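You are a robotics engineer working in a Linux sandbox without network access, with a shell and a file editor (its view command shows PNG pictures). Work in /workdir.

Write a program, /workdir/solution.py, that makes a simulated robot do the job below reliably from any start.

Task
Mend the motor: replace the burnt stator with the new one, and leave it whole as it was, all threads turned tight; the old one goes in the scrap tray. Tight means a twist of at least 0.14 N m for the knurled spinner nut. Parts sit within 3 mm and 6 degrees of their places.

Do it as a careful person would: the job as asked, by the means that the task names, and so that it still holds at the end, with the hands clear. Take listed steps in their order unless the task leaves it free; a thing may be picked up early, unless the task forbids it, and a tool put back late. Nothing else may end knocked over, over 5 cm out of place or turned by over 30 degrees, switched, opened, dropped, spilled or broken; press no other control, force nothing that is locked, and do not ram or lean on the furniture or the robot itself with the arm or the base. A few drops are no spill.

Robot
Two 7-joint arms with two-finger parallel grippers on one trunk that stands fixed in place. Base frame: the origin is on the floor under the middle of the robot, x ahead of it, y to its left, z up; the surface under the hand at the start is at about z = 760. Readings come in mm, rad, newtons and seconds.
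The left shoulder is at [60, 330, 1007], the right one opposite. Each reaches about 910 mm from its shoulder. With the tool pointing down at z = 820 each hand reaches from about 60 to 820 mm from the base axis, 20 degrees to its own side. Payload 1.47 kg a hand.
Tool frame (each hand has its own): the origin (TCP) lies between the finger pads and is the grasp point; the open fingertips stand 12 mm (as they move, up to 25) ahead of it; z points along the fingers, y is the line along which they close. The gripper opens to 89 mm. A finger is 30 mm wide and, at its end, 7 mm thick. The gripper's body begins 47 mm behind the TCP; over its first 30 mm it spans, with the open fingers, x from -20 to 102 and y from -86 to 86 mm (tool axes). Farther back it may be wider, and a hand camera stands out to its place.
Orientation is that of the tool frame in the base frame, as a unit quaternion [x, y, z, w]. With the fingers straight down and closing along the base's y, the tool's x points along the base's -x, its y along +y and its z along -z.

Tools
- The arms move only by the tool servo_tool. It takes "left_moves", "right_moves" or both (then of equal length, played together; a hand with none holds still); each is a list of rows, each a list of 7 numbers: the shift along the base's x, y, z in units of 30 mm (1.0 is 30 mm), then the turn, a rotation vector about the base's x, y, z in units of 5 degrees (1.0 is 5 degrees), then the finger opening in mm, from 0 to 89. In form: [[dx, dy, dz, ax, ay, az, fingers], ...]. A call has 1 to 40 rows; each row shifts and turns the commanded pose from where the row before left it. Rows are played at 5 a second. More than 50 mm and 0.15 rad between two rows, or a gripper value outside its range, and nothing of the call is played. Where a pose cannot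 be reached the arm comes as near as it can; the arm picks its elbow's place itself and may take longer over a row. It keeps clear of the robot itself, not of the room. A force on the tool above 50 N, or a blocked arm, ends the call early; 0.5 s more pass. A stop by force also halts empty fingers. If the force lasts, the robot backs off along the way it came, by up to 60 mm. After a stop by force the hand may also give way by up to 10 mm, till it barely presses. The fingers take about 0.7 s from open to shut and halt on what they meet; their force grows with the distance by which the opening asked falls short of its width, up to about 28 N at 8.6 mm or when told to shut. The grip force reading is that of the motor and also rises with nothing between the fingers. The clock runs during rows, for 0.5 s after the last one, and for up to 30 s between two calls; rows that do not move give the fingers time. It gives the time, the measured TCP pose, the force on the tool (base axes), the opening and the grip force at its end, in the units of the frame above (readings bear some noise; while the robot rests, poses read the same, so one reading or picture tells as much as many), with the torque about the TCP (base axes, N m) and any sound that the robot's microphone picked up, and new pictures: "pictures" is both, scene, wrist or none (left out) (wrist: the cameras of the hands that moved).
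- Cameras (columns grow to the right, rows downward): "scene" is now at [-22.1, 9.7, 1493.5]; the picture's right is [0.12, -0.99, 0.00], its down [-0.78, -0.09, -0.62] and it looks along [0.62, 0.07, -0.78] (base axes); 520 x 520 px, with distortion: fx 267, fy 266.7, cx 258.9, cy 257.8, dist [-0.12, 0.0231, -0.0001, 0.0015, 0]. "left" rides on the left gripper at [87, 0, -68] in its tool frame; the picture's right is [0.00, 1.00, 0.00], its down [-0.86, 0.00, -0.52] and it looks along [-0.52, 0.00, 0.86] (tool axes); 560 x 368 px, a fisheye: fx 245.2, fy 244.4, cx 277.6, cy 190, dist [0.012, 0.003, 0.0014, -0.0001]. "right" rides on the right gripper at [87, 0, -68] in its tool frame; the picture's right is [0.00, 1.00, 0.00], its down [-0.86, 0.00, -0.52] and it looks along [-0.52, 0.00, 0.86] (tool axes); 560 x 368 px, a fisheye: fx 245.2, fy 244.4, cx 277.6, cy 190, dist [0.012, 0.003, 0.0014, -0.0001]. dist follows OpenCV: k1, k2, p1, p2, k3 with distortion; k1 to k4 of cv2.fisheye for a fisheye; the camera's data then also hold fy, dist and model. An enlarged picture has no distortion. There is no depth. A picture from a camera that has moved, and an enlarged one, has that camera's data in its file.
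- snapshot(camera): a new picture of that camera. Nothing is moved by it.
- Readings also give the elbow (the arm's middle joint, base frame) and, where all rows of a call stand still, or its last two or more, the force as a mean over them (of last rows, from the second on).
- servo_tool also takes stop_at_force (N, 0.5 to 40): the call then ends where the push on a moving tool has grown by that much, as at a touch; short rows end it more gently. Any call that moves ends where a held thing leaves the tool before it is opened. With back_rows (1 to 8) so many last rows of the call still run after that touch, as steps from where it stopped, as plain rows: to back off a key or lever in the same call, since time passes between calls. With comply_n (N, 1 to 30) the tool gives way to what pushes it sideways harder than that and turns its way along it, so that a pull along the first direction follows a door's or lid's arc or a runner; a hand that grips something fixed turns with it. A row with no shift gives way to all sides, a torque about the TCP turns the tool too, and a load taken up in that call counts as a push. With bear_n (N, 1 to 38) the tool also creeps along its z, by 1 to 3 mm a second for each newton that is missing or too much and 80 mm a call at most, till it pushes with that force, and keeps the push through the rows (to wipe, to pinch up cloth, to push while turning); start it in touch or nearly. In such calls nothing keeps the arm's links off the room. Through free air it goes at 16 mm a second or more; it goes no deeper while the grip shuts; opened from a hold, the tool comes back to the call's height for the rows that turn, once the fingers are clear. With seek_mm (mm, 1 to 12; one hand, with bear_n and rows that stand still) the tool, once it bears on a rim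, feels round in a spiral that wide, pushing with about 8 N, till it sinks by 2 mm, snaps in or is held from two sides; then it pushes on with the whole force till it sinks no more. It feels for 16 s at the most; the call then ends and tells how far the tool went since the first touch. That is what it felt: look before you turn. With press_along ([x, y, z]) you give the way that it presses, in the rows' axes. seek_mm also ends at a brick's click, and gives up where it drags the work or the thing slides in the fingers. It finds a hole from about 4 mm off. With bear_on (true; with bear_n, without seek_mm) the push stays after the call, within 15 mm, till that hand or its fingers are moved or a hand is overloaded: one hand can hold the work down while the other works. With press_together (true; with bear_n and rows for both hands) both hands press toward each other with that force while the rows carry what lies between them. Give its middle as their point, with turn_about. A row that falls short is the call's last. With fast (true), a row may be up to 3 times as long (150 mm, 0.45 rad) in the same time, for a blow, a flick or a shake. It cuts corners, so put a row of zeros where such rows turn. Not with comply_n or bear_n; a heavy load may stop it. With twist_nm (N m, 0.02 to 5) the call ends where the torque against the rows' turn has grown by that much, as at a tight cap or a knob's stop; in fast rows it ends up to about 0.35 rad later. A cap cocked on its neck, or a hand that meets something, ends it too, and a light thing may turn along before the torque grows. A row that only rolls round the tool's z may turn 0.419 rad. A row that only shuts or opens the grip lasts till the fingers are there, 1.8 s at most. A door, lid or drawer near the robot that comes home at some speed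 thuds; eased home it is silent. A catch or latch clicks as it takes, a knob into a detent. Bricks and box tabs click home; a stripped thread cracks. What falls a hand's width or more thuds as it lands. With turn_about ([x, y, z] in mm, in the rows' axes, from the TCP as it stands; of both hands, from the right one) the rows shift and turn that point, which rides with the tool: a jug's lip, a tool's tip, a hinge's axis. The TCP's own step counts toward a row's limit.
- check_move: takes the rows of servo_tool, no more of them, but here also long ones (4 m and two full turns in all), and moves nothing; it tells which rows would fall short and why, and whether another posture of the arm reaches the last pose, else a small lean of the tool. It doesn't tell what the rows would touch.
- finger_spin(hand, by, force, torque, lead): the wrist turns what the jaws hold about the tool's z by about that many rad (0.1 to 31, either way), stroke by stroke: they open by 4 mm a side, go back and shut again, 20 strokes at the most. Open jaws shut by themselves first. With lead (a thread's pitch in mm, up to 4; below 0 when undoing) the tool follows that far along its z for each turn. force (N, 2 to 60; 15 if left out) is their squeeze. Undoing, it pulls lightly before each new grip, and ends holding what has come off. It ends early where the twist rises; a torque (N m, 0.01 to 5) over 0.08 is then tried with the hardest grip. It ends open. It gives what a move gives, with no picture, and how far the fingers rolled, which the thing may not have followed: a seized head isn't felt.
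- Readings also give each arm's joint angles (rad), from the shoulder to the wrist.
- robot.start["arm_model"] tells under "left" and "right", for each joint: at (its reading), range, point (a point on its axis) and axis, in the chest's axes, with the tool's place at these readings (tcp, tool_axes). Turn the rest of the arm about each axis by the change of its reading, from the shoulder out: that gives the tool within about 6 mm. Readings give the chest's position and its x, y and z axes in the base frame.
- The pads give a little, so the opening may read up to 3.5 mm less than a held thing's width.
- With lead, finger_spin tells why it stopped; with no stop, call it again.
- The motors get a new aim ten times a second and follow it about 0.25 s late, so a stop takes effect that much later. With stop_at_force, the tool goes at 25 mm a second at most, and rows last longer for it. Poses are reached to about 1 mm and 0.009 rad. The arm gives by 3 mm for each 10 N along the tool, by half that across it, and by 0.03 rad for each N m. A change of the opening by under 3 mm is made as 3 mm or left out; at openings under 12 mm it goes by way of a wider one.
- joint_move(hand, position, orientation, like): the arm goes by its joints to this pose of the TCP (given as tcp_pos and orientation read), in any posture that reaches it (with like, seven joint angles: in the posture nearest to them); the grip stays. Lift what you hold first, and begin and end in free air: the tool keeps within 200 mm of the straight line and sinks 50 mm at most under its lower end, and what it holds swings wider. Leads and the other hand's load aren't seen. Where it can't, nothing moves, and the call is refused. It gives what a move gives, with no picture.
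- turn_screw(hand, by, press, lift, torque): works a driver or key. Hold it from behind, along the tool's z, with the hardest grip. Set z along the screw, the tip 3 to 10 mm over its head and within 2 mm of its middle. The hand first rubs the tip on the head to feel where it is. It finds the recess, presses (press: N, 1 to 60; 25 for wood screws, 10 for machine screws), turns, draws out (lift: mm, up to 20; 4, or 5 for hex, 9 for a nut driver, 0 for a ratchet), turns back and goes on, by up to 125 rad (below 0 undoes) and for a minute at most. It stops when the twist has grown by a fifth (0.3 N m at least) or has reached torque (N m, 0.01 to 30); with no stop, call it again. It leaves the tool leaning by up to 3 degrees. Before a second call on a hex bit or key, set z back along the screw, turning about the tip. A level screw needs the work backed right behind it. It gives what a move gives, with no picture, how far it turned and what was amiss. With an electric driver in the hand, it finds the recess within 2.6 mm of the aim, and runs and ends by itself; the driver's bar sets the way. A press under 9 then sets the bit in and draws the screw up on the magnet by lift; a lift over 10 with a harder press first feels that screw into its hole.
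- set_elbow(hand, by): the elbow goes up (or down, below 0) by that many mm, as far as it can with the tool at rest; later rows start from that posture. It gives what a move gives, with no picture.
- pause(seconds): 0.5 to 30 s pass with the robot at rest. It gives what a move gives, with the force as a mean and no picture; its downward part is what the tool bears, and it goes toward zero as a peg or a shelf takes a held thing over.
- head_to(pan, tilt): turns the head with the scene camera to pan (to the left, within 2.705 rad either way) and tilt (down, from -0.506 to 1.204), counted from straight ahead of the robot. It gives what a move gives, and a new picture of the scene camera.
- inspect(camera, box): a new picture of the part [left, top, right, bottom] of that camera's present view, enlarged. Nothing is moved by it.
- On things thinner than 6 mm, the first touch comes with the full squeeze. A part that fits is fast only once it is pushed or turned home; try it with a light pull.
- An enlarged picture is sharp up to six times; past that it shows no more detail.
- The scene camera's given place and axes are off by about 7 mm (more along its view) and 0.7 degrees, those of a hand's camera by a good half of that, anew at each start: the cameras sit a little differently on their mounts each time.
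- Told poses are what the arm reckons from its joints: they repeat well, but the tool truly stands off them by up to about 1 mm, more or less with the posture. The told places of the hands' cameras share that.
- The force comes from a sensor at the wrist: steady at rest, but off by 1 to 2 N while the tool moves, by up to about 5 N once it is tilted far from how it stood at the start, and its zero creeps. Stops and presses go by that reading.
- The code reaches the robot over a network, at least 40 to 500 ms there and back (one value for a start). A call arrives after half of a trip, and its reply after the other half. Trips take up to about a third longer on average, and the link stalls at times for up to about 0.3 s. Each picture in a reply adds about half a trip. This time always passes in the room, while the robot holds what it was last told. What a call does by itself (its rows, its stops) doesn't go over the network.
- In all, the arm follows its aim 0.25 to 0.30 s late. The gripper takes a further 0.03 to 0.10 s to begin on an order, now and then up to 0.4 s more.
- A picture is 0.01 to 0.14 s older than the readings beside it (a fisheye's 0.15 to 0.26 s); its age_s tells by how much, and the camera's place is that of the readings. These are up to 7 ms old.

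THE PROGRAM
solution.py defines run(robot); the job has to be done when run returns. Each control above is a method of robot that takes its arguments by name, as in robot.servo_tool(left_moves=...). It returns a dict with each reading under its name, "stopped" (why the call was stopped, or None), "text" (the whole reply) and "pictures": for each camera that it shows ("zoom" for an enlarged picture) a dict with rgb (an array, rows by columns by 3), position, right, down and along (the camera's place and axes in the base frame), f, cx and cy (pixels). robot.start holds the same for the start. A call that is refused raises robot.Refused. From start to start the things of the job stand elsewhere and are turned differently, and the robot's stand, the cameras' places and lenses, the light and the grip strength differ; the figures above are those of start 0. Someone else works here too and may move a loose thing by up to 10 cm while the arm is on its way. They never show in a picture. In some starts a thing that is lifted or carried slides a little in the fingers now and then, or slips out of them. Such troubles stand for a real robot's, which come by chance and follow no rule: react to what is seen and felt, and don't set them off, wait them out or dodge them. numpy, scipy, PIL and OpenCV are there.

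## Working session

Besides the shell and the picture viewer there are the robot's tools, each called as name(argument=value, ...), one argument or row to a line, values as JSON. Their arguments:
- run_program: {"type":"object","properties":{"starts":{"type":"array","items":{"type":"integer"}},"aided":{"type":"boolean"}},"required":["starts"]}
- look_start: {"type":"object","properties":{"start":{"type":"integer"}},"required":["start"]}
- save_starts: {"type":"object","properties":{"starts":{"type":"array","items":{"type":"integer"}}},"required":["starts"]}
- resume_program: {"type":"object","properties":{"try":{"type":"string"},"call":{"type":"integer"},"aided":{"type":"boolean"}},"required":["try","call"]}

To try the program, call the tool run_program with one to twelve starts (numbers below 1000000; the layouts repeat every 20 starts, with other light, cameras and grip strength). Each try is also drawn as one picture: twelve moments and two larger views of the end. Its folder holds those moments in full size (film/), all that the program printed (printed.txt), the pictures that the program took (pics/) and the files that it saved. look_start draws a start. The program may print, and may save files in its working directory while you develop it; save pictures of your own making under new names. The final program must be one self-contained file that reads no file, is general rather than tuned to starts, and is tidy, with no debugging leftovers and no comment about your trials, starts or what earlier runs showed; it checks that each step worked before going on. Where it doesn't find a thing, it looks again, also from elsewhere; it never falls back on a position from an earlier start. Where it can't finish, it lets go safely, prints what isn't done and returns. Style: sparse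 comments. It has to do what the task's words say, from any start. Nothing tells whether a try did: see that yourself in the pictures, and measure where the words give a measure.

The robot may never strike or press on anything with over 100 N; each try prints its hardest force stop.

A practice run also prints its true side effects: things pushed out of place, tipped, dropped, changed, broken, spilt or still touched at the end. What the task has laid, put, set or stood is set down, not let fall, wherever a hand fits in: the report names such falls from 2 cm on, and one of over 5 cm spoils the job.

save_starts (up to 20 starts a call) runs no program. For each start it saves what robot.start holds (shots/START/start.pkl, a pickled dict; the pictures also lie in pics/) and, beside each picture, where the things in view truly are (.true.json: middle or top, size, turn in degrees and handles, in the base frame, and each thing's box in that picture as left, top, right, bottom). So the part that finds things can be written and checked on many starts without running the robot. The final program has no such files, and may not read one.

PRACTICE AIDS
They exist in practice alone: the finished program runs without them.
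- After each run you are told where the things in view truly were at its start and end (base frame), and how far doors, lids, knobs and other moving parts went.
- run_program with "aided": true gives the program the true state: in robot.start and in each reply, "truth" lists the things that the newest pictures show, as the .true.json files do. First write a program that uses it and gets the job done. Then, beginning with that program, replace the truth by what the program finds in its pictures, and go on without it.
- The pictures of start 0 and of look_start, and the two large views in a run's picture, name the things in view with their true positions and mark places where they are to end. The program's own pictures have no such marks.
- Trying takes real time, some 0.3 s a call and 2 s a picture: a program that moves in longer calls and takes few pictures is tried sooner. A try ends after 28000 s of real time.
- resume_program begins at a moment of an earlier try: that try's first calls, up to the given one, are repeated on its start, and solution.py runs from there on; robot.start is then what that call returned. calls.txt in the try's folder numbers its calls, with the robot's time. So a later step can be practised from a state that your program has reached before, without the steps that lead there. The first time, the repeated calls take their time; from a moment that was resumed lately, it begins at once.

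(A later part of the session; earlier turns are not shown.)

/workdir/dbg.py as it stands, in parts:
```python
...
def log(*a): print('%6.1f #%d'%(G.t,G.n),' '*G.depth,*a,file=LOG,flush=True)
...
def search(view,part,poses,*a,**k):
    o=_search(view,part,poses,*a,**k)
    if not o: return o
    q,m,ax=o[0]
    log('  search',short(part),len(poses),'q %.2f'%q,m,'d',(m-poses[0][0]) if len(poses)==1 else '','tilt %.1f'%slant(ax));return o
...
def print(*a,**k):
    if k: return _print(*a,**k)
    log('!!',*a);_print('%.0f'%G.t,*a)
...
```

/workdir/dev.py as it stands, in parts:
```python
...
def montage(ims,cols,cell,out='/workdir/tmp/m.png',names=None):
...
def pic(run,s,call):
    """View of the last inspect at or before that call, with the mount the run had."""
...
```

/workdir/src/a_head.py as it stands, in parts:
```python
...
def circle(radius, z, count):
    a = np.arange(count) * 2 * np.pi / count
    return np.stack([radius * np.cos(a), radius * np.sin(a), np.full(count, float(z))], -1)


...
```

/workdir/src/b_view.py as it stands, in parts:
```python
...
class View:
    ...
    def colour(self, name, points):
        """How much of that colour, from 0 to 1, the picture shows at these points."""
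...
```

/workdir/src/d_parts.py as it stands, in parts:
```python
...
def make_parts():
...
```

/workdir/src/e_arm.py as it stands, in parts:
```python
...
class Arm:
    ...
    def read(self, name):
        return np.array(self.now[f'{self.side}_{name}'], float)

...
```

```bash
cd /workdir && cat src/f_bench.py
```

```text
# ---------------------------------------------------------------- knowing the bench

WORK_YAW = 270


class Bench:
    """Finds the stand, the tray and the parts, and keeps track of them."""

    def __init__(self, robot):
        self.robot, self.left, self.right = robot, Arm(robot, 'left'), Arm(robot, 'right')
        self.parts = self.nut, self.washer, self.propeller, self.bell, self.burnt, self.new = make_parts()
        self.level, self.stand, self.board, self.tray, self.blocked = 760.0 - TABLE, None, None, None, []

    def shaft(self, height):
        return self.stand.middle + height * UP

    def move(self, arm, point, yaw, opening=None, wary=False):
        if not arm.travel(point, yaw, self.level + TRAVEL, opening, wary):
            arm.go(at(arm.p, max(arm.p[2], self.level + TRAVEL)))
            arm.go(self.aloft(260 * arm.sign))
            self.straighten(arm)
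            raise Setback(f'the {arm.side} hand did not get to its place')

    def aloft(self, y):
        return np.array([380.0, y, self.level + 270])

    def straighten(self, arm):
        """Brings an arm that is in free air back to its usual posture."""
        arm.reach(self.aloft(260 * arm.sign), pointing_down(-90 * arm.sign), like=arm.posture)

    def park(self, arm):
        if not arm.parked:
            point = np.array([330.0, 450.0 * arm.sign, self.level + 310])
            self.move(arm, point, arm.yaw + arm.swing(point) + np.clip(arm.wrist, -130, 130) - arm.wrist)
            arm.parked = True

    def use(self, arm):
        """Clears the other arm away and makes sure that this arm's camera is calibrated."""
        self.park(self.right if arm is self.left else self.left)
        if not arm.calibrated and not self.view_screws(arm, ((90, 225), (130, 165), (180, 200), (110, 190)), 2):
            raise Trouble(f'the {arm.side} camera could not be calibrated')
        return arm

    def arm_for(self, point, wish):
        z = self.level + TRAVEL
        return wish if wish.spare(point, z) > 0 else max(self.left, self.right, key=lambda arm: arm.spare(point, z))

    def sightings_of_motor(self):
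        for camera in ('left', 'scene', 'right'):
            yield from blue_on_board(View(self.robot.start['pictures'][camera]), self.level)[:1]
        self.park(self.left)
        for pan in (0.15, 0.6, -0.4):
            yield from blue_on_board(View(self.robot.head_to(pan=pan, tilt=0.85)['pictures']['scene']), self.level)

    def find_stand(self):
        """Finds the stand, and with its screws and a touch of the nut calibrates the left camera."""
        arm = self.left
        self.park(self.right)
        for place in self.sightings_of_motor():
            self.stand, arm.mount = Frame(place, 0.0, PLATE), np.zeros(6)
            shots = self.view_screws(arm, ((90, 230), (90, 170), (WORK_YAW, TRAVEL), (WORK_YAW, 215), (225, 200)), 3)
            if shots:
                break
        else:
            raise Trouble('the thrust stand was not found')
        self.level = self.stand.middle[2] = self.feel_nut() - NUT_TOP
        self.adjust(arm, shots)
        self.board = Frame(self.stand.middle, self.stand.yaw, BOARD)
        for part in self.parts[:5]:
            part.mounted, part.middle = True, self.shaft(part.seat + part.height / 2)
        self.propeller.read_yaw(shots[0][0])
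        self.propeller.home_yaw = self.propeller.yaw

    def view_screws(self, arm, poses, needed):
        shots = []
        for k, (yaw, height) in enumerate(poses):
            self.move(arm, arm.nearest(self.shaft(height)), yaw, 80)
            view = arm.look(self.shaft(SCREW_TOP), 90 if shots else 110)
            screws = [(corner, view.project(point)) for corner, point in find_screws(view, self.stand, 35)]
            if len(screws) >= 3 and self.adjust(arm, shots + [(view, screws)]):
                shots.append((view, screws))
            if len(shots) == needed:
                arm.calibrated = True
                return shots
            if k == 1 and not shots and arm is self.left:
                break
        return None

    def adjust(self, arm, shots):
        """Fits the camera's mount, and for the left arm also the stand's place, to the screws that were seen."""
        start = np.array([0, 0, 0, 0, 0, 0, *self.stand.middle[:2], self.stand.yaw])
        spread = np.array([5, 5, 5, 0.006, 0.006, 0.006] + [100 if arm is self.left else 0.05] * 3)

        def misses(x):
            screws, rows = turn(x[8]).apply(SCREWS) + at(x[6:8], self.level), []
            for view, seen in shots:
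                view.place(x[:6])
                rows += [(view.project(screws[k]) - uv) / view.scale(screws[k]) for k, uv in seen]
            return np.append(rows, 0.15 * (x - start) / spread)

        x = least_squares(misses, start, loss='soft_l1', f_scale=0.3, x_scale=np.minimum(spread, 5)).x
        if abs(misses(x)[:-9]).max() > 0.8:
            return False
        arm.mount = x[:6]
        if arm is self.left:
            self.stand = Frame(at(x[6:8], self.level), x[8], PLATE)
        return True

    def feel_nut(self):
        """The height of the nut's top, felt with shut fingers."""
        arm, top = self.left, self.shaft(NUT_TOP + tip_reach(0))
        self.move(arm, top + 16 * UP, WORK_YAW)
        arm.grip(0)
        resting = arm.force[2]
        for _ in range(4):
            if not arm.go(top - 12 * UP, step=2, stop_at_force=3):
                break
            arm.play(arm.leg(-1.5 * UP))
            if arm.force[2] > resting + 1.5:
                height = arm.pos[2] - tip_reach(0)
                arm.go(top + 16 * UP, pointing_down(WORK_YAW))
                return height
        raise Setback('the top of the spinner nut was not felt')

    def see_stand(self, reach, needed):
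        """Whether enough screws of the stand are seen within `reach` of their places. Follows it if it has shifted."""
        screws = find_screws(self.left.look(self.shaft(SCREW_TOP), 75 + reach), self.stand, reach)
        if len(screws) < needed:
            return False
        found = least_squares(lambda x: np.ravel([(turn(x[2]).apply(SCREWS[k]) - point)[:2] + x[:2] for k, point in screws]),
                              [*self.stand.middle[:2], self.stand.yaw])
        if abs(found.fun).max() > 1.5:
            return False
        if apart(found.x, self.stand.middle) > 3:
            self.stand = Frame(at(found.x, self.level), found.x[2], PLATE)
            for part in self.parts:
                if part.mounted:
                    part.middle = at(found.x, part.middle[2])
        return True

    def over_stand(self, yaw, opening=None):
        """Brings the left hand over the shaft, and makes sure that the stand is still there."""
        arm = self.use(self.left)
        self.move(arm, self.shaft(TRAVEL), yaw, opening)
        if not self.see_stand(5, 2):
            for side in (WORK_YAW, 90, 180):
                self.move(arm, arm.nearest(self.shaft(230)), side)
                if self.see_stand(110, 3):
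                    break
            else:
                raise Setback('the thrust stand is not to be seen')
        if np.linalg.norm(arm.p - self.shaft(TRAVEL)) > 3:
            self.move(arm, self.shaft(TRAVEL), yaw)

    def floor(self, point):
        """The height of what a thing at that point would rest on."""
        for frame, height in ((self.tray, TRAY_FLOOR), (self.stand, PLATE_TOP), (self.board, 0)):
            if frame and frame.covers(point):
                return height
        return TABLE

    def covered(self, point):
        """Whether the blades over that point keep the hand from it."""
        return self.propeller.mounted and apart(self.propeller.top(), point).min() < 42

    def obstacles(self, but):
        """Points on the rim of the board and on the tops of the things that stand on it."""
        stand = np.vstack([lattice(PLATE, 8).reshape(-1, 3) + PLATE_TOP * UP, circle(25, 52, 16),
                           circle(10, 25, 8) + [0, -50, 0], circle(4, SHAFT_TIP + 2, 8)])
        board = lattice(BOARD, 5)
        rim = np.vstack([board[0], board[-1], board[:, 0], board[:, -1]]) - 2 * UP
        points = [self.stand.carry(stand), self.board.carry(rim)] + self.blocked
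        if self.tray:
            tray = lattice(1, 1 / 8).reshape(-1, 3)
            tray[:, 2] = np.where(abs(tray).max(1) > 0.9, TRAY_RIM + 2, TRAY_FLOOR)
            points.append(self.tray.carry(tray * [*TRAY, 1]))
        return np.vstack(points + [part.top() for part in self.parts if part is not but and (part.placed or part.mounted)])

    def best_yaw(self, arm, part, middle, axis, opening, yaws=None):
        """The way to face a part that leaves the hand most room and keeps it off what stands behind the board.
        Also tells whether that room is ample."""
        tcp, points, choices = part.grip_point(middle, axis), self.obstacles(part), []
        outline = [(x, b[3] * side, 0) for b in hand_blocks(opening) for x in b[:2] for side in (1, -1)]
        for yaw in np.arange(0, 360, 10.0) if yaws is None else yaws:
            rot = upright(axis) * pointing_down(yaw)
            free = room(points, tcp, rot, opening)
            overhang = self.board.local(tcp + rot.apply(outline))[:, 0].max() - BOARD[0] - 12
            strain = abs(arm.wrist_at(tcp, yaw)) - 145
            score = (min(free, 10) - 0.15 * max(overhang, 0) - 2 * max(strain, 0)
                     - 0.012 * abs(wrap(yaw - WORK_YAW)) - 0.003 * abs(wrap(yaw - arm.yaw)))
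            choices.append((score, yaw, free > 5 and overhang < 5 and self.board.covers(middle)))
        return max(choices)[1:]

    def free_spot(self, part, wish, arms):
        """A clear place on the board, near `wish`, that these arms reach."""
        half = np.array(BOARD) - abs(part.footprint(90)).max(0)[:2] - 6
        spots = self.board.carry(lattice(half, 5).reshape(-1, 3))
        for arm in arms:
            spots = spots[arm.spare(spots, self.level + TRAVEL + 20) > 0]
        if not len(spots):
            raise Trouble(f'there is no place for the {part.name}')
        others, covered = self.obstacles(part), spots[:, None] + part.footprint(self.board.yaw + 90)
        free = cKDTree(others[others[:, 2] > self.level, :2]).query(covered[..., :2])[0].min(1)
        behind = np.maximum(self.board.local(spots)[:, 0] - 20, 0)
        return spots[np.argmax(np.minimum(free, 28) - 0.06 * apart(spots, wish) - 0.2 * behind)]

    def viewpoints(self, first, arms):
        """Pictures from above: of the given place, then of the whole board, from two sides each."""
        along = sorted((self.board.place(0, y) for y in (-250, -85, 85, 250)), key=lambda p: apart(p, first))
        for place, yaw in [(first, 270), (first, 90)] + [(p, yaw) for yaw in (270, 90) for p in along]:
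            arm = self.arm_for(place, arms[0]) if len(arms) > 1 else arms[0]
            x, y, _ = self.board.local(place)
            point = arm.nearest(self.board.place(min(x, 25), y) + (TRAVEL + 15) * UP)
            if abs(arm.wrist_at(point, yaw)) > 150:
                yaw += 40 if yaw == 90 else -40
            self.move(self.use(arm), point, yaw, None if arm.held else 89)
            yield at(place, self.level), arm.look(at(place, self.level), 150)

    def find_tray(self, arm):
        for place, view in self.viewpoints(self.tray.middle if self.tray else self.board.place(0, -190), (arm,)):
            found = find_tray(view, place)
            if found:
                self.tray = found
                return view
        raise Trouble('the scrap tray was not found')

    def spot(self, part, view, place):
        """Where a part seems to be in a picture from far above, the likeliest place first."""
        tiles = self.board.carry(lattice((150, 350), 50)[1:].reshape(-1, 3) - [25, 0, 0])
        tiles = tiles[view.sees(view.project(tiles), -30) & (apart(tiles, place) < 220)]
        taken, found = [p.middle for p in self.parts if p is not part and (p.placed or p.mounted)], []
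        for some, weight in ((tiles[self.board.covers(tiles)], 1.0), (tiles[~self.board.covers(tiles)], 0.6)):
            poses = [(tile + (self.floor(tile) + part.height / 2) * UP, UP) for tile in some]
            fits = search(view, part, poses, lattice(26, 1.6).reshape(-1, 3), 1.6, 6, slack=(3, 3, 1), reaches=(2.5, 1.5))
            found += [(quality * weight * (0.5 if self.covered(middle) else 1), *middle)
                      for quality, middle, _ in fits if all(apart(middle, p) > 12 for p in taken)]
        return [np.array(middle) for quality, *middle in sorted(found, reverse=True) if quality > 0.15]

    def candidates(self, part, wish):
        if part.placed:
            yield part.middle
        first, tried = self.board.place(0, -130) if part.middle is None else part.middle, []
        for place, view in self.viewpoints(first, (wish, self.left, self.right)):
            for middle in self.spot(part, view, place)[:3]:
                if sum(apart(middle, other) < 15 for other in tried) < 2:
                    tried.append(middle)
                    part.axis = UP
                    yield middle
                    break

    def sunk(self, part, middle, axis):
        """Whether a part in that pose would reach into what it rests on."""
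        lowest = middle[2] - part.height / 2 * abs(axis[2]) - part.radius * apart(axis, UP)
        return lowest < self.level + min(self.floor(middle + d) for d in circle(part.radius, 0, 4)) - 5

    def examine(self, arm, part):
        """Measures a loose part from close above. False if it is not there."""
        view = arm.look(part.middle, 62 if part is self.propeller else part.radius + 24)
        shifts = lattice(18, 1.2).reshape(-1, 3)
        quality, middle, axis = search(view, part, [(part.middle, part.axis)], shifts, 1.2, 5, slack=3, lean=4)[0]
        if quality < 0.55 or slant(axis) > 3:
            leans = [unit(UP + d) for d in np.vstack([circle(0.2, 0, 6), circle(0.42, 0, 10)])]
            poses = [(part.middle + z * UP, lean) for lean in leans for z in (-5, 4)]
            fits = search(view, part, poses, lattice(18, 1.5).reshape(-1, 3), 1.5, 6, slack=4, lean=8, reaches=WIDE)
            needed = quality + (0.12 if slant(axis) < 4 else 0.03)
            quality, middle, axis = next((f for f in fits if f[0] > needed and not self.sunk(part, *f[1:])), (quality, middle, axis))
        if quality < 0.4:
            return False
        floors = {self.floor(middle + d) for d in circle(0.5 * part.radius, 0, 4)}
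        z = min((self.level + f + part.height / 2 for f in floors), key=lambda z: abs(z - middle[2]))
        if slant(axis) < 6 and abs(z - middle[2]) < 5:
            middle, axis, _ = fit(view, part.shape, view.along_ray(middle, z), UP, (3, 3, 0.01))
        part.middle, part.axis, part.placed = middle, axis, True
        part.read_yaw(view)
        if part is self.bell:
            rim = middle + upright(axis).apply(circle(22.8, part.height / 2, 36))
            part.upturned = view.colour('blue', rim).mean() < 0.3
        return True

    def on_shaft(self, part):
        """Looks at the motor and notes where the shaft is. Returns how far above its seat the part sits, or None."""
        arm, seated = self.left, part.seat + part.height / 2
        heights = np.arange(0, SHAFT_TIP - part.seat + 1, 0.8)[:, None] * UP
        self.over_stand(WORK_YAW, part.opening)
        for aside in (0, 35):
            if aside:
                self.move(arm, self.shaft(TRAVEL) + [0, aside, 0], WORK_YAW)
            view = arm.look(self.shaft(max(seated + 8, 78)), 62 if part is self.propeller else 40)
            if part is not self.nut:
                poses = [(self.shaft(SHAFT_TIP - SHAFT.height / 2), UP)]
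                quality, tip, _ = search(view, SHAFT, poses, lattice(4, 0.5).reshape(-1, 3), 0.5, 5, slack=(2, 2, 0.01))[0]
                if quality > 0.42:
                    self.stand.middle[:2] = tip[:2]
            quality, part.middle, _ = search(view, part, [(self.shaft(seated), UP)], heights, 1.0, slack=(0.8, 0.8, 2))[0]
            part.mounted = quality > 0.35 and apart(part.middle, self.stand.middle) < 2.5
            if part.mounted:
                lift = part.middle[2] - self.level - seated
                part.read_yaw(view)
                part.middle, part.axis, part.placed = self.shaft(seated + (lift if lift > 1.5 else 0)), UP, False
                if part.home_yaw is None and part is not self.new:
                    part.home_yaw = part.yaw
                return lift
        return None

    def face(self, part, wish):
        """Brings a hand over a loose part, turned as it will grip it. Returns that arm, or None if the part is not there."""
        arm, seen = None, False
        for _ in range(5):
            last, arm = arm, self.arm_for(part.middle, wish)
            yaws = part.yaw + np.array([0, 180]) if part is self.propeller and part.placed else None
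            yaw, roomy = self.best_yaw(arm, part, part.middle, part.axis, part.opening, yaws)
            height = part.middle[2] + tip_reach(part.opening) + (48 if part.placed else 70)
            hover = arm.nearest(at(part.middle, height if roomy or seen else self.level + TRAVEL))
            if arm is last and abs(wrap(yaw - arm.facing)) < 11 and np.linalg.norm(arm.p - hover) < 30 and apart(arm.p, hover) < 10:
                arm.facing = yaw
                return arm
            self.move(self.use(arm), hover, yaw, part.opening, not roomy)
            arm.facing, seen = yaw, self.examine(arm, part)
            if not seen:
                break
        part.placed = False
        return None

    def locate(self, part, wish):
        """Finds a part, on the shaft or loose. Returns the arm that stands over it, or None if no hand gets there."""
        last = part.middle
        if part.mounted or (not part.placed and last is not None and apart(last, self.stand.middle) < 70):
            if self.on_shaft(part) is not None:
                return self.left
            part.middle = last
        for part.middle in self.candidates(part, wish):
            if self.covered(part.middle):
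                part.placed = True
                return None
            arm = self.face(part, wish)
            if arm:
                return arm
        part.middle = last
        return None
```

```bash
cd /workdir && cat src/g_job.py; cat dbg.py; cat dev.py
```

```text
# ---------------------------------------------------------------- the job

class Job(Bench):
    scrapped, threaded = False, True

    def take(self, part, arm):
        """Gets a part into this arm's hand, right side up, by way of the other hand if need be."""
        for hand in (self.left, self.right):
            if hand.held not in (None, part):
                self.put(hand, self.free_spot(hand.held, hand.p, (hand,)))
        while arm.held is not part or part.upturned:
            hand = next((hand for hand in (self.left, self.right) if hand.held is part), None)
            if hand and part.upturned:
                self.turn_over(hand)
            elif hand:
                self.put(hand, self.free_spot(part, self.board.place(-60, -130), (self.left, self.right)))
            elif hand := self.locate(part, arm):
                self.grasp(hand, part)
            elif self.propeller.mounted:
                self.uncover(part)
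            else:
                raise Trouble(f'the {part.name} was not found')

    def uncover(self, part):
        for other in (self.washer, self.propeller):
            if other.mounted:
                self.set_aside(other)
        self.set_aside(part)
        raise Setback(f'the propeller had to come off for the {part.name} to be picked up')

    def grasp(self, arm, part):
        rot = upright(part.axis) * pointing_down(WORK_YAW if part.mounted else arm.facing)
        tcp, others = part.grip_point(part.middle, part.axis), self.obstacles(part)
        if part is self.propeller and part.mounted:
            rot = pointing_down(WORK_YAW + wrap(part.yaw - WORK_YAW, 180))
        elif part is self.propeller and room(others, tcp, rot, part.opening) < 1:
            return self.make_room(arm, part, tcp, rot)
        elif not part.mounted:
            shifted = tcp + np.outer([0, -4, 4, -8, 8], rot.apply([1, 0, 0]))
            tcp = max(shifted, key=lambda point: min(room(others, point, rot, part.opening), 1))
        above = tcp + part.axis * (part.height - part.hold + 12)
        if not arm.go(above, rot, step=5, stop_at_force=8) and arm.lower(tcp, rot, near=3) < 0.4 * part.height:
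            arm.grip(0)
        if abs(arm.width - 2 * part.radius) > 2.5:
            arm.grip(part.opening)
            arm.go(above, rot, step=15)
            part.placed = False
            raise Setback(f'the {part.name} was missed')
        self.hold(arm, part)
        if part.mounted:
            self.draw_off(part)
        else:
            arm.go(arm.p + 20 * UP, step=10)

    def make_room(self, arm, part, tcp, rot):
        """Frees the sides of the propeller's hub: takes a loose part away, or sweeps it along with a blade between open fingers."""
        for other in self.parts:
            if other is not part and other.placed and room(other.top(), tcp, rot, part.opening) < 1:
                self.set_aside(other)
                raise Setback(f'the {other.name} was in the way')
        others = self.obstacles(part)

        def free(shift):
            return min(room(others, tcp + shift, rot, part.opening), 6) - 0.01 * np.linalg.norm(shift)

        blade = max(np.outer(np.r_[-90:-39:10, 40:91:10], rot.apply([1, 0, 0])), key=free)
        shift = max(np.outer(np.arange(-40, 41, 5), rot.apply([0, 1, 0])), key=free)
        self.move(arm, tcp + blade + 20 * UP, arm.facing, 30, wary=True)
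        if arm.lower(tcp + blade, rot, near=3) < 3:
            arm.play(arm.leg(shift + 14 * unit(shift), step=5), stop_at_force=6)
            part.middle = at(arm.pos - blade - 14 * unit(shift), part.middle[2])
        arm.play(arm.leg(opening=part.opening) * 2 + arm.leg(35 * UP, opening=part.opening, step=12))
        raise Setback('there was no room beside the propeller')

    def turn_over(self, giver):
        """Passes the held part to the other hand, which meets it head on and so gets it the other way up."""
        part, taker = giver.held, self.right if giver is self.left else self.left
        self.park(taker)
        self.move(giver, giver.nearest(at(giver.p, self.level + 230)), giver.yaw)
        middle, across = np.array([420.0, 0.0, self.level + 270]), np.array([0.0, giver.sign, 0.0])
        rots = [Rot.from_euler('x', -90 * hand.sign, degrees=True) * pointing_down(yaw)
                for hand, yaw in ((giver, 90 * giver.sign), (taker, 0))]
        tcp = part.grip_point(middle, -across)
        giver.reach(middle - rots[0].apply(giver.offset), rots[0])
        taker.reach(tcp - 60 * across, rots[1])
        taker.grip(part.opening)
        if taker.lower(tcp, rots[1], near=3) < 6:
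            taker.grip(0)
        if abs(taker.width - 2 * part.radius) < 2.5:
            giver.drop()
            part.middle, part.axis, part.upturned = middle, -across, False
            self.hold(taker, part)
        free, side = (giver, across) if taker.held else (taker, -across)
        free.grip(part.opening)
        free.go(free.p + 70 * side, step=15)
        for hand in (free, taker if taker.held else giver):
            self.straighten(hand)
        self.park(free)
        if giver.held:
            raise Setback(f'the {part.name} could not be passed on')

    def hold(self, arm, part):
        arm.held, arm.twist, part.placed = part, part.yaw - arm.yaw, False
        arm.offset = arm.rot.inv().apply(part.middle - arm.pos) * [1, 0, 1]
        arm.held_axis = arm.rot.inv().apply(part.axis)

    def draw_off(self, part):
        arm, part.mounted, part.fitted = self.left, False, False
        clear = self.level + SHAFT_TIP + 12 + part.height / 2 + arm.offset[2]
        for _ in range(6):
            if not arm.go(at(arm.p, clear), step=5, stop_at_force=6):
                return
            arm.play(arm.leg(0.15 * arm.force * [1, 1, 0]))
        self.let_go(part.opening)
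        raise Setback(f'the {part.name} is stuck on the shaft')

    def let_go(self, opening):
        """Leaves what the left hand holds on the shaft and rises."""
        arm = self.left
        if arm.held:
            part = arm.drop()
            part.placed, part.mounted = False, True
        arm.play(arm.leg(opening=opening) * 2 + arm.leg(UP * (self.level + TRAVEL - arm.p[2]), opening=opening, step=20))

    def put(self, arm, spot, margin=12):
        """Sets the held part down with its foot at `spot`."""
        part, middle = arm.held, spot + arm.held.height / 2 * UP
        yaws = self.board.yaw + np.array([90, 270]) - arm.twist if part is self.propeller else None
        yaw, _ = self.best_yaw(arm, part, middle, UP, 2 * part.radius + margin, yaws)
        tcp = middle - pointing_down(yaw).apply(arm.offset)
        self.move(arm, tcp + 34 * UP, yaw)
        if arm.lower(tcp, pointing_down(yaw), beyond=12, near=2) > 9:
            self.blocked.append(circle(30, 25, 12) + spot)
            arm.go(tcp + 40 * UP)
            raise Setback(f'something lies where the {part.name} was to go')
        arm.drop().middle[2] = middle[2]
        arm.play(arm.leg(opening=2 * part.radius + margin) * 2 + arm.leg(36 * UP, opening=2 * part.radius + margin, step=18))

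    def set_aside(self, part):
        wishes = {self.nut: (5, 160), self.washer: (5, 215), self.propeller: (-60, 210)}
        self.take(part, self.left)
        self.put(self.left, self.free_spot(part, self.board.place(*wishes.get(part, (10, 285))), (self.left,)))

    def scrap(self, part):
        if not (self.left.held or self.right.held):
            view = self.find_tray(self.left)
            if self.new.middle is None:
                self.new.middle = next(iter(self.spot(self.new, view, self.board.place(0, -130))), None)
                self.new.placed = self.new.middle is not None
        arm = self.arm_for(self.tray.middle, self.left)
        self.take(part, arm)
        self.find_tray(arm)
        spot = arm.nearest(self.tray.middle + TRAVEL * UP)
        if apart(spot, self.tray.middle) > 8:
            raise Setback('the scrap tray has been moved')
        self.put(arm, at(spot, self.level + TRAY_FLOOR), margin=8)
        self.find_tray(arm)
        arm.go(arm.p - 60 * UP)
        if not (self.examine(arm, part) and self.tray.covers(part.middle, -15)):
            raise Setback('the burnt stator is not in the tray')
        self.scrapped = True

    def present(self, part):
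        """Brings a part over the shaft and sees how it sits in the fingers. Returns the orientation that rights it."""
        arm = self.left
        for regrips in range(3):
            self.take(part, arm)
            yaw = WORK_YAW + (wrap(part.home_yaw - arm.twist - WORK_YAW, part.period) if part.period else 0)
            self.over_stand(yaw)
            if self.regard(arm) or regrips == 2:
                break
            self.set_aside(part)
        return upright(pointing_down(yaw).apply(arm.held_axis)).inv() * pointing_down(yaw)

    def regard(self, arm):
        """Measures the held part. False if it has slid so far that it had better be gripped anew."""
        part = arm.held
        middle, axis = arm.pos + arm.rot.apply(arm.offset), arm.rot.apply(arm.held_axis)
        view = arm.look(middle, part.radius + 18)
        shifts = arm.rot.apply([(x, 0, z) for x in np.arange(-12, 12.1, 0.6) for z in (-5, 0, 5)])
        quality, found, leaning = search(view, part, [(middle, axis)], shifts, 1.0, slack=4, lean=5, reaches=WIDE)[0]
        if quality < 0.3:
            return False
        steady = abs(found[2] - middle[2]) < 3 and slant(leaning) < 3.5
        if steady:
            found, leaning = view.along_ray(found, middle[2]), UP
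        arm.offset, arm.held_axis = arm.rot.inv().apply(found - arm.pos), arm.rot.inv().apply(leaning)
        return steady and abs(arm.offset[0]) < 2.5

    def thread(self, part, rot, foot, near):
        """Feeds the held part down the shaft till its foot is at that height. Returns what is left of the way."""
        arm = self.left
        target = self.shaft(foot + part.height / 2) - rot.apply(arm.offset)
        arm.go(target + (SHAFT_TIP + 7 - foot) * UP, rot, step=20)
        last, tries = np.inf, 0
        for _ in range(12):
            arm.lower(target, rot, beyond=1.5, near=99, force=4)
            gap = arm.pos[2] - target[2]
            tries, last = (tries + 1 if last - gap < 1 else 0), gap
            if gap < near or tries == 5:
                break
            arm.go(at(target, arm.p[2]), rot)
            arm.wiggle(0.9 + 0.55 * tries)
            if arm.pos[2] - target[2] < gap - 1:
                target[:2] += 0.12 * arm.force[:2]
        return gap

    def mount(self, part):
        arm = self.left
        self.new.home_yaw = self.burnt.home_yaw
        gap = self.thread(part, self.present(part), part.seat, 0.9)
        if part.seat + gap > SHAFT_TIP - 6:
            arm.go(arm.p + 15 * UP, step=8)
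            self.set_aside(part)
            raise Setback(f'the {part.name} did not go onto the shaft')
        self.let_go(part.opening)
        lift = self.on_shaft(part)
        if lift is None or lift > 1.5:
            raise Setback(f'the {part.name} is not on its seat')
        if part.period and abs(wrap(part.yaw - part.home_yaw, part.period)) > 3:
            raise Setback(f'the {part.name} is turned')
        part.fitted = True

    def regrip_nut(self, wrist, foot):
        """Opens, winds the wrist to that angle and grips the nut again. Returns the resting force and torque."""
        arm, opening = self.left, 36
        tcp = self.shaft(foot + self.nut.hold + tip_reach(24))
        if arm.opening < opening:
            arm.grip(opening)
        rows = arm.leg(at(tcp, arm.p[2]) - arm.p, arm.spin_to(pointing_down(arm.yaw)))
        arm.play(rows + [[0, 0, 0, 0, 0, row[5], opening] for row in arm.roll(wrist - arm.wrist)])
        arm.go(tcp, step=5, stop_at_force=6)
        resting = arm.force[2], arm.torque
        arm.grip(0)
        if abs(arm.width - 23.5) > 2.5:
            arm.grip(opening)
            raise Setback('the spinner nut was missed')
        return resting

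    def stroke(self, wrist, rise, **options):
        """Turns the gripped nut till the wrist is at that angle. The hand is drawn round the shaft, which shows its place."""
        arm, rows = self.left, self.left.leg(rise * UP)
        places = [arm.pos]
        for _ in range(2):
            if arm.play(rows + arm.roll(120 * np.sign(wrist)), **options):
                return False
            rows, places = [], places + [arm.pos]
        self.stand.middle[:2] = np.mean(places, 0)[:2]
        return not arm.play(arm.roll(wrist - arm.wrist), **options)

    def lifts_free(self, resting):
        """Whether the gripped nut follows a light pull."""
        arm, start = self.left, self.left.pos[2]
        for _ in range(12):
            if arm.force[2] < resting - 3 or arm.pos[2] > start + 5:
                break
            arm.play(arm.leg(1.2 * UP))
        return arm.force[2] >= resting - 3

    def unscrew(self, nut):
        arm, foot = self.left, nut.seat
        self.over_stand(WORK_YAW, 36)
        for count in range(16):
            resting, _ = self.regrip_nut(-WIND, foot)
            self.stroke(WIND, 2 if count else -1)
            foot = min(foot + 0.88, SHAFT_TIP - 4)
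            if count and self.lifts_free(resting):
                nut.middle, nut.mounted = arm.pos - (tip_reach(24) + nut.hold - nut.height / 2) * UP, False
                self.hold(arm, nut)
                self.threaded = False
                arm.go(arm.p + 8 * UP, step=4)
                return
        raise Trouble('the spinner nut does not come off')

    def start_thread(self, nut):
        """Sets the nut on the shaft and gives it a first turn, which a light pull must show to have caught."""
        arm = self.left
        rot = self.present(nut)
        arm.play(arm.roll(WIND - arm.wrist))
        rot = turn(arm.yaw - heading(rot.apply([-1, 0, 0]))) * rot
        resting = arm.force[2]
        for _ in range(2):
            if self.thread(nut, rot, SHAFT_TIP - 4, 1.8) > 3:
                break
            arm.play(arm.leg(-1.6 * UP))
            arm.play(arm.orbit(-WIND - arm.wrist, -0.5), twist_nm=0.12)
            if not self.lifts_free(resting):
                arm.drop().placed, nut.mounted = False, True
                return
            arm.go(arm.p + 6 * UP, step=3)
            arm.play(arm.roll(WIND - arm.wrist))
        arm.go(arm.p + 12 * UP, step=4, stop_at_force=6)
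        self.set_aside(nut)
        raise Setback('the spinner nut did not catch its thread')

    def tighten(self, resting):
        """Turns on in small steps. Returns the highest torque felt."""
        arm, most = self.left, 0.0
        for step in range(12):
            if most > 0.25 or arm.wrist < -168 or (step > 3 and most < 0.07):
                break
            arm.play(arm.roll(-3))
            most = max(most, arm.torque - resting)
        return most

    def screw_on(self, nut):
        arm = self.left
        if nut.mounted:
            self.over_stand(WORK_YAW, 36)
        else:
            self.start_thread(nut)
        foot, most = SHAFT_TIP - 5, 0.0
        for _ in range(14):
            _, resting = self.regrip_nut(WIND, foot)
            foot = max(foot - 0.85, nut.seat)
            if not self.stroke(-WIND, -1.4, twist_nm=0.12):
                most = self.tighten(resting)
                if most > 0.19:
                    break
        self.let_go(36)
        if most <= 0.19:
            raise Trouble('the spinner nut did not come tight')
        if abs(self.feel_nut() - self.level - NUT_TOP) > 1.5:
            raise Trouble('the spinner nut is tight but not home')
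        nut.fitted = True

    def steps(self):
        """What is still to be done, in its order, as (name, method, arguments)."""
        steps = [] if self.board else [('find the stand', self.find_stand)]
        if not self.scrapped:
            steps += [('undo the spinner nut', self.unscrew, self.nut)] * self.threaded
            steps += [(f'take off the {part.name}', self.set_aside, part) for part in self.parts[:4] if not part.placed]
            steps += [('scrap the burnt stator', self.scrap, self.burnt)]
        stack = self.new, self.bell, self.propeller, self.washer
        steps += [(f'fit the {part.name}', self.mount, part) for part in stack if not part.fitted]
        return steps + [('screw the spinner nut tight', self.screw_on, self.nut)] * (not self.nut.fitted)

    def work(self):
        setbacks = Counter()
        while steps := self.steps():
            name, method, *arguments = steps[0]
            try:
                method(*arguments)
            except Setback as setback:
                print('Again:', setback)
                setbacks[name] += 1
                if setbacks[name] == 10:
                    raise Trouble('too many setbacks')

    def stand_back(self):
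        for arm in (self.left, self.right):
            try:
                if arm.held:
                    self.put(arm, self.free_spot(arm.held, arm.p, (arm,)))
            except (Setback, Trouble, self.robot.Refused):
                print(f'The {arm.side} hand could not set its part down')
            try:
                if not arm.held and arm.opening < 30:
                    arm.grip(40)
                self.park(arm)
            except (Setback, self.robot.Refused):
                print(f'The {arm.side} hand could not stand back')


def run(robot):
    job = Job(robot)
    try:
        job.work()
        print('The motor is mended')
    except (Trouble, robot.Refused) as trouble:
        print(f'Stopped: {trouble}. Not done: {", ".join(step[0] for step in job.steps())}')
    job.stand_back()


import functools, sys, traceback
np.set_printoptions(suppress=True, precision=1, linewidth=200)
class G: t=0; n=0; truth={}; job=None; depth=0; fresh=[]
NAMES={'spinner nut':'knurled spinner nut','drive washer':'red drive washer','propeller':'long carbon propeller','bell':'motor bell','burnt stator':'burnt stator','new stator':'new stator'}
LOG=open('log.txt','w');CL=open('cl.txt','w')
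def log(*a): print('%6.1f #%d'%(G.t,G.n),' '*G.depth,*a,file=LOG,flush=True)
class Spy:
    def __init__(s,r): s.r=r; s.start=r.start; s.Refused=r.Refused
    def __getattr__(s,n):
        f=getattr(s.r,n)
        def g(**k):
            o=f(**k);G.n+=1;G.t=o.get('t',G.t)
            sd='right' if 'right_moves' in k or k.get('hand')=='right' else 'left'
            if n not in('inspect','snapshot'): print('%.1f #%d'%(G.t,G.n),sd[0],n[:5],len(k.get(sd+'_moves',[])),np.array(o[sd+'_tcp_pos']),'F',np.array(o[sd+'_ft_force']),'M',o[sd+'_moment'],'w',o[sd+'_width'],'j7 %.0f'%np.degrees(o[sd+'_joint angles'][6]),'el %.0f'%o[sd+'_elbow'][1],(o['stopped'] or '')[:60],o.get('fingers rolled',''),file=CL,flush=True)
            if o.get('pictures') and o.get('truth'): G.truth={t['name']:t for t in o['truth'] if 'centre' in t}
            if o.get('stopped') and 'asked' not in o['stopped']: log('!! STOP',o['stopped'][:170])
            if o.get('sound') or 'hear' in o.get('text','') or 'sound' in o.get('text',''): log('!! SOUND',[l for l in o['text'].split('\n') if 'sound' in l or 'hear' in l])
            return o
        return g
def short(v):
    if isinstance(v,Part): return v.name.split()[-1] if 'stator' not in v.name else v.name.split()[0]
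    if isinstance(v,Arm): return v.side[0].upper()
    if isinstance(v,(float,np.floating)): return '%.2f'%v
    if isinstance(v,np.ndarray): return str(np.round(v,1))
    if isinstance(v,(tuple,list)): return '('+','.join(short(x) for x in v[:3])+')'
    if isinstance(v,(int,bool,str,np.bool_)) or v is None: return str(v)[:20]
    return '_'
def tr(part):
    t=G.truth.get(NAMES.get(part.name)); return t and (t['centre'],t['yaw'],t.get('tilt'))
def watch(cls,name,after=None,enter=False):
    f=getattr(cls,name)
    @functools.wraps(f)
    def g(s,*a,**k):
        if enter: log('>',name,*[short(x) for x in a])
        G.depth+=1
        try: o=f(s,*a,**k)
        finally: G.depth-=1
        if after: log(name,*[short(x) for x in a if isinstance(x,(Part,Arm))],'->',short(o),*after(s,*a))
        return o
    setattr(cls,name,g)
_search=search
def search(view,part,poses,*a,**k):
    o=_search(view,part,poses,*a,**k)
    if not o: return o
    q,m,ax=o[0]
    log('  search',short(part),len(poses),'q %.2f'%q,m,'d',(m-poses[0][0]) if len(poses)==1 else '','tilt %.1f'%slant(ax));return o
for n in ('set_aside','scrap','mount','unscrew','screw_on','start_thread','put'): watch(Job,n,enter=True)
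watch(Bench,'adjust',lambda s,a,sh:(len(sh),[len(x[1]) for x in sh],a.mount[:3],np.degrees(a.mount[3:])*10,np.round(s.stand.middle[:2],2),'%.2f'%s.stand.yaw))
watch(Bench,'see_stand',lambda s,*a:(a,np.round(s.stand.middle[:2],1)))
_fs=find_screws
def find_screws(v,st,r):
    o=_fs(v,st,r);log('  screws',r,len(o),np.round(np.mean([p-st.carry(SCREWS[k]) for k,p in o],0)[:2],1) if o else '');return o
watch(Bench,'feel_nut',lambda s:())
watch(Bench,'find_stand',lambda s:('prop yaw %.1f'%s.propeller.yaw,))
watch(Bench,'find_tray',lambda s,a:(s.tray.middle,s.tray.yaw,G.truth.get('scrap tray',{}).get('centre')))
watch(Bench,'examine',lambda s,a,p:(p.middle,'yaw %.1f'%p.yaw,'tilt %.1f'%slant(p.axis),'UPTURNED'*int(p.upturned),'T',tr(p)))
watch(Bench,'on_shaft',lambda s,p:(np.round(s.stand.middle[:2],2),'yaw %.1f'%p.yaw,'T',tr(p)))
watch(Bench,'spot',lambda s,p,*a:('T',tr(p)))
watch(Job,'grasp',lambda s,a,p:('w',a.width,'yaw %.0f'%a.yaw,'off',a.offset))
watch(Job,'regard',lambda s,a:(a.offset,'tilt %.1f'%slant(-a.held_axis),'w',a.width,'pos',a.pos,'T',tr(a.held)))
watch(Job,'regrip_nut',lambda s,*a:(s.left.pos,s.left.force,s.left.width))
watch(Job,'thread',lambda s,*a:(s.left.pos,s.left.force))
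watch(Job,'stroke',lambda s,*a:(np.round(s.stand.middle[:2],1),s.left.force))
watch(Job,'tighten',lambda s,*a:())
watch(Arm,'lower',lambda s,*a:(s.pos,s.force))
watch(Arm,'wiggle',lambda s,r:(r,s.pos,s.force))
_print=print
def print(*a,**k):
    if k: return _print(*a,**k)
    log('!!',*a);_print('%.0f'%G.t,*a)
_init=Job.__init__
def init(s,r): G.job=s;_init(s,r)
Job.__init__=init
for n in ('turn_over','make_room','uncover'): watch(Job,n,enter=True)
watch(Arm,'reach',lambda s,*a:(s.pos,np.degrees(s.read('joint angles')),s.read('elbow')))
_run=run
def run(robot):
    try: _run(Spy(robot))
    except Exception: log(traceback.format_exc());raise
import json,glob,pickle,os,sys
for f in sorted(glob.glob('/workdir/src/*.py')): exec(compile(open(f).read(),f,'exec'))
np.set_printoptions(suppress=True,precision=2,linewidth=200)
def load(path):
    p=json.load(open(path.replace('.png','.json')));p['rgb']=cv2.imread(path)[...,::-1].copy();return p
def truth(s):
    T={}
    for c in ['scene','left','right']:
        for t in json.load(open(f'/workdir/shots/{s}/pics/000_{c}.true.json'))['things']:
            if 'centre' in t: T[t['name']]=t
    return T
def montage(ims,cols,cell,out='/workdir/tmp/m.png',names=None):
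    o=[]
    for i,im in enumerate(ims):
        s=cell/max(im.shape[:2]);im=cv2.resize(im,None,fx=s,fy=s,interpolation=cv2.INTER_AREA if s<1 else cv2.INTER_CUBIC)
        c=np.zeros((cell,cell,3),np.uint8);c[:im.shape[0],:im.shape[1]]=im[:cell,:cell]
        if names: cv2.putText(c,str(names[i]),(3,14),0,0.45,(255,255,0),1)
        o.append(c)
    while len(o)%cols: o.append(np.zeros_like(o[0]))
    cv2.imwrite(out,np.vstack([np.hstack(o[i:i+cols]) for i in range(0,len(o),cols)])[...,::-1])
def overlay(v,shape,m,a,zoom=None,col=(0,255,0)):
    im=v.rgb.copy();P,T=shape.edges(v.eye,m,a);uv=v.project(P)
    c=v.project(m);h=int(v.scale(m)*(shape.radius+8))
    M=np.array([[1,0,-(c[0]-h)],[0,1,-(c[1]-h)]],float)*(190/h)
    im=cv2.warpAffine(im,M,(380,380),flags=cv2.INTER_CUBIC)
    if zoom: im=(255*(im/255.)**zoom).astype(np.uint8)
    for u in uv@M[:,:2].T+M[:,2]: cv2.circle(im,(int(u[0]*16),int(u[1]*16)),12,col,-1,cv2.LINE_AA,4)
    return im
import re
def pic(run,s,call):
    """View of the last inspect at or before that call, with the mount the run had."""
    d=f'/workdir/runs/{run}_start{s}';n=[int(l.split()[0]) for l in open(d+'/calls.txt') if 'inspect' in l]
    f=sorted(glob.glob(d+'/pics/*_zoom.png'))[sum(k<=call for k in n)-1];M={}
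    for l in open(d+'/log.txt'):
        m=re.search(r'adjust ([LR]) -> True .*?\] \[(.*?)\] \[(.*?)\]',l)
        if m: M[m[1]]=np.r_[np.array(m[2].split(),float),np.radians(np.array(m[3].split(),float)/10)]
    return lambda side='L': View(load(f),M.get(side))
```

```bash
cd /workdir && grep -h "examine.*bell" runs/0[2-3]*/log.txt | wc -l; grep "examine.*bell.*UPTURNED" runs/*/log.txt | cut -c1-220; grep "examine.*bell" runs/037_start160/log.txt | cut -c1-200
```

```text
54
runs/022_start126/log.txt: 246.3 #12   examine L bell -> True [523.1 149.8 782. ] yaw -9.5 tilt 0.0 UPTURNED T ([523.0, 150.0, 781.0], 117.0, 180)
runs/023_start126/log.txt: 246.3 #12   examine L bell -> True [522.9 150.  782. ] yaw -13.0 tilt 0.0 UPTURNED T ([523.0, 150.0, 781.0], 117.0, 180)
runs/024_start126/log.txt: 246.3 #12   examine L bell -> True [522.9 150.  782. ] yaw -13.1 tilt 0.0 UPTURNED T ([523.0, 150.0, 781.0], 117.0, 180)
runs/037_start160/log.txt: 275.4 #171   examine L bell -> True [622.1 381.6 781.5] yaw -25.2 tilt 0.0 UPTURNED T ([622.0, 382.0, 781.0], -87.0, 0)
runs/037_start160/log.txt: 280.9 #174   examine L bell -> True [622.  381.6 781.5] yaw -26.8 tilt 0.0 UPTURNED T ([622.0, 382.0, 781.0], -87.0, 0)
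runs/037_start160/log.txt: 347.4 #201   examine L bell -> True [495.6  14.6 781.5] yaw -22.4 tilt 0.0 UPTURNED T ([496.0, 15.0, 781.0], -101.0, 180)
runs/037_start160/log.txt: 351.9 #205   examine L bell -> True [495.5  14.8 781.5] yaw -3.2 tilt 0.0 UPTURNED T ([496.0, 15.0, 781.0], -101.0, 180)
runs/037_start171/log.txt: 311.6 #196   examine L bell -> True [663.3 443.  781.5] yaw 29.8 tilt 0.0 UPTURNED T ([662.0, 443.0, 781.0], -91.0, 0)
 268.3 #165   examine L bell -> False [567.2 431.1 781.5] yaw 30.0 tilt 0.0  T ([622.0, 382.0, 781.0], -87.0, 0)
 275.4 #171   examine L bell -> True [622.1 381.6 781.5] yaw -25.2 tilt 0.0 UPTURNED T ([622.0, 382.0, 781.0], -87.0, 0)
 280.9 #174   examine L bell -> True [622.  381.6 781.5] yaw -26.8 tilt 0.0 UPTURNED T ([622.0, 382.0, 781.0], -87.0, 0)
 347.4 #201   examine L bell -> True [495.6  14.6 781.5] yaw -22.4 tilt 0.0 UPTURNED T ([496.0, 15.0, 781.0], -101.0, 180)
 351.9 #205   examine L bell -> True [495.5  14.8 781.5] yaw -3.2 tilt 0.0 UPTURNED T ([496.0, 15.0, 781.0], -101.0, 180)
 414.1 #232   examine L bell -> True [496.2  14.5 781.5] yaw 13.3 tilt 0.0  T ([497.0, 15.0, 781.0], -167.0, 0)
 418.7 #236   examine L bell -> True [496.5  14.6 781.5] yaw 12.5 tilt 0.0  T ([497.0, 15.0, 781.0], -167.0, 0)
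```

```bash
cd /workdir && rm -f tmp/m.png && cat > tmp/up.py <<'E'
exec(open('/workdir/dev.py').read())
import re
rows=[]
for f in sorted(glob.glob('runs/0[2-3]*/log.txt')):
    run,s=re.search(r'(\d+)_start(\d+)',f).groups()
    if int(run) in (22,23,24,25,26,27,28,29,30,31,32,33,34,36): continue
    for l in open(f):
        m=re.search(r'#(\d+) +examine ([LR]) bell -> True \[(.*?)\] yaw \S+ tilt (\S+).*T \(\[.*\], \S+, (\d+)\)',l)
        if m: rows.append((run,int(s),int(m[1]),m[2],np.array(m[3].split(),float),float(m[4]),int(m[5])))
ims=[];names=[];keep=[]
bell=make_parts()[3]
for run,s,c,side,mid,tilt,T in rows:
    try: v=pic(run,s,c)(side)
    except Exception as e: print(run,s,e);continue
    b=v.colour('blue',mid+circle(22.8,12.5,36)).mean()
    keep.append((b,run,s,c,v,mid,T))
keep.sort(key=lambda k:k[0])
print([(round(float(k[0]),2),k[1],k[2],k[6]) for k in keep])
pickle.dump([(k[1],k[2],k[3],k[4].pic,k[4].eye,k[4].axes,k[5],k[6]) for k in keep],open('tmp/bells.pk','wb'))
sel=keep[:9]+keep[-3:]
montage([k[4].rgb for k in sel],4,380,names=['%.2f %s %s T%d'%(k[0],k[1],k[2],k[6]) for k in sel])
E
python tmp/up.py
```

```text
[(0.0, '021', 126, 180), (0.0, '021', 126, 180), (0.0, '021', 126, 180), (0.0, '037', 160, 0), (0.0, '037', 160, 180), (0.0, '037', 160, 180), (0.0, '037', 171, 0), (0.24, '037', 160, 0), (0.35, '021', 123, 23), (0.37, '021', 127, 25), (0.43, '037', 171, 0), (0.78, '021', 123, 23), (0.8, '035', 144, 0), (0.8, '035', 155, 0), (0.81, '021', 127, 25), (0.91, '035', 148, 0), (0.92, '037', 165, 0), (0.92, '021', 123, 0), (0.95, '020', 101, 0), (0.95, '037', 170, 0), (0.96, '035', 155, 0), (0.96, '020', 108, 0), (0.96, '037', 164, 0), (0.97, '020', 103, 0), (0.98, '037', 163, 0), (0.99, '035', 157, 0), (1.0, '037', 169, 0), (1.0, '021', 127, 0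), (1.0, '037', 162, 0), (1.0, '020', 104, 0), (1.0, '020', 112, 0), (1.0, '020', 116, 0), (1.0, '021', 127, 0), (1.0, '021', 129, 0), (1.0, '035', 143, 0), (1.0, '035', 146, 0), (1.0, '035', 148, 0), (1.0, '035', 150, 0), (1.0, '035', 150, 0), (1.0, '037', 160, 0), (1.0, '037', 160, 0), (1.0, '037', 161, 0), (1.0, '037', 162, 0), (1.0, '037', 166, 0), (1.0, '037', 167, 0), (1.0, '037', 168, 0)]
```

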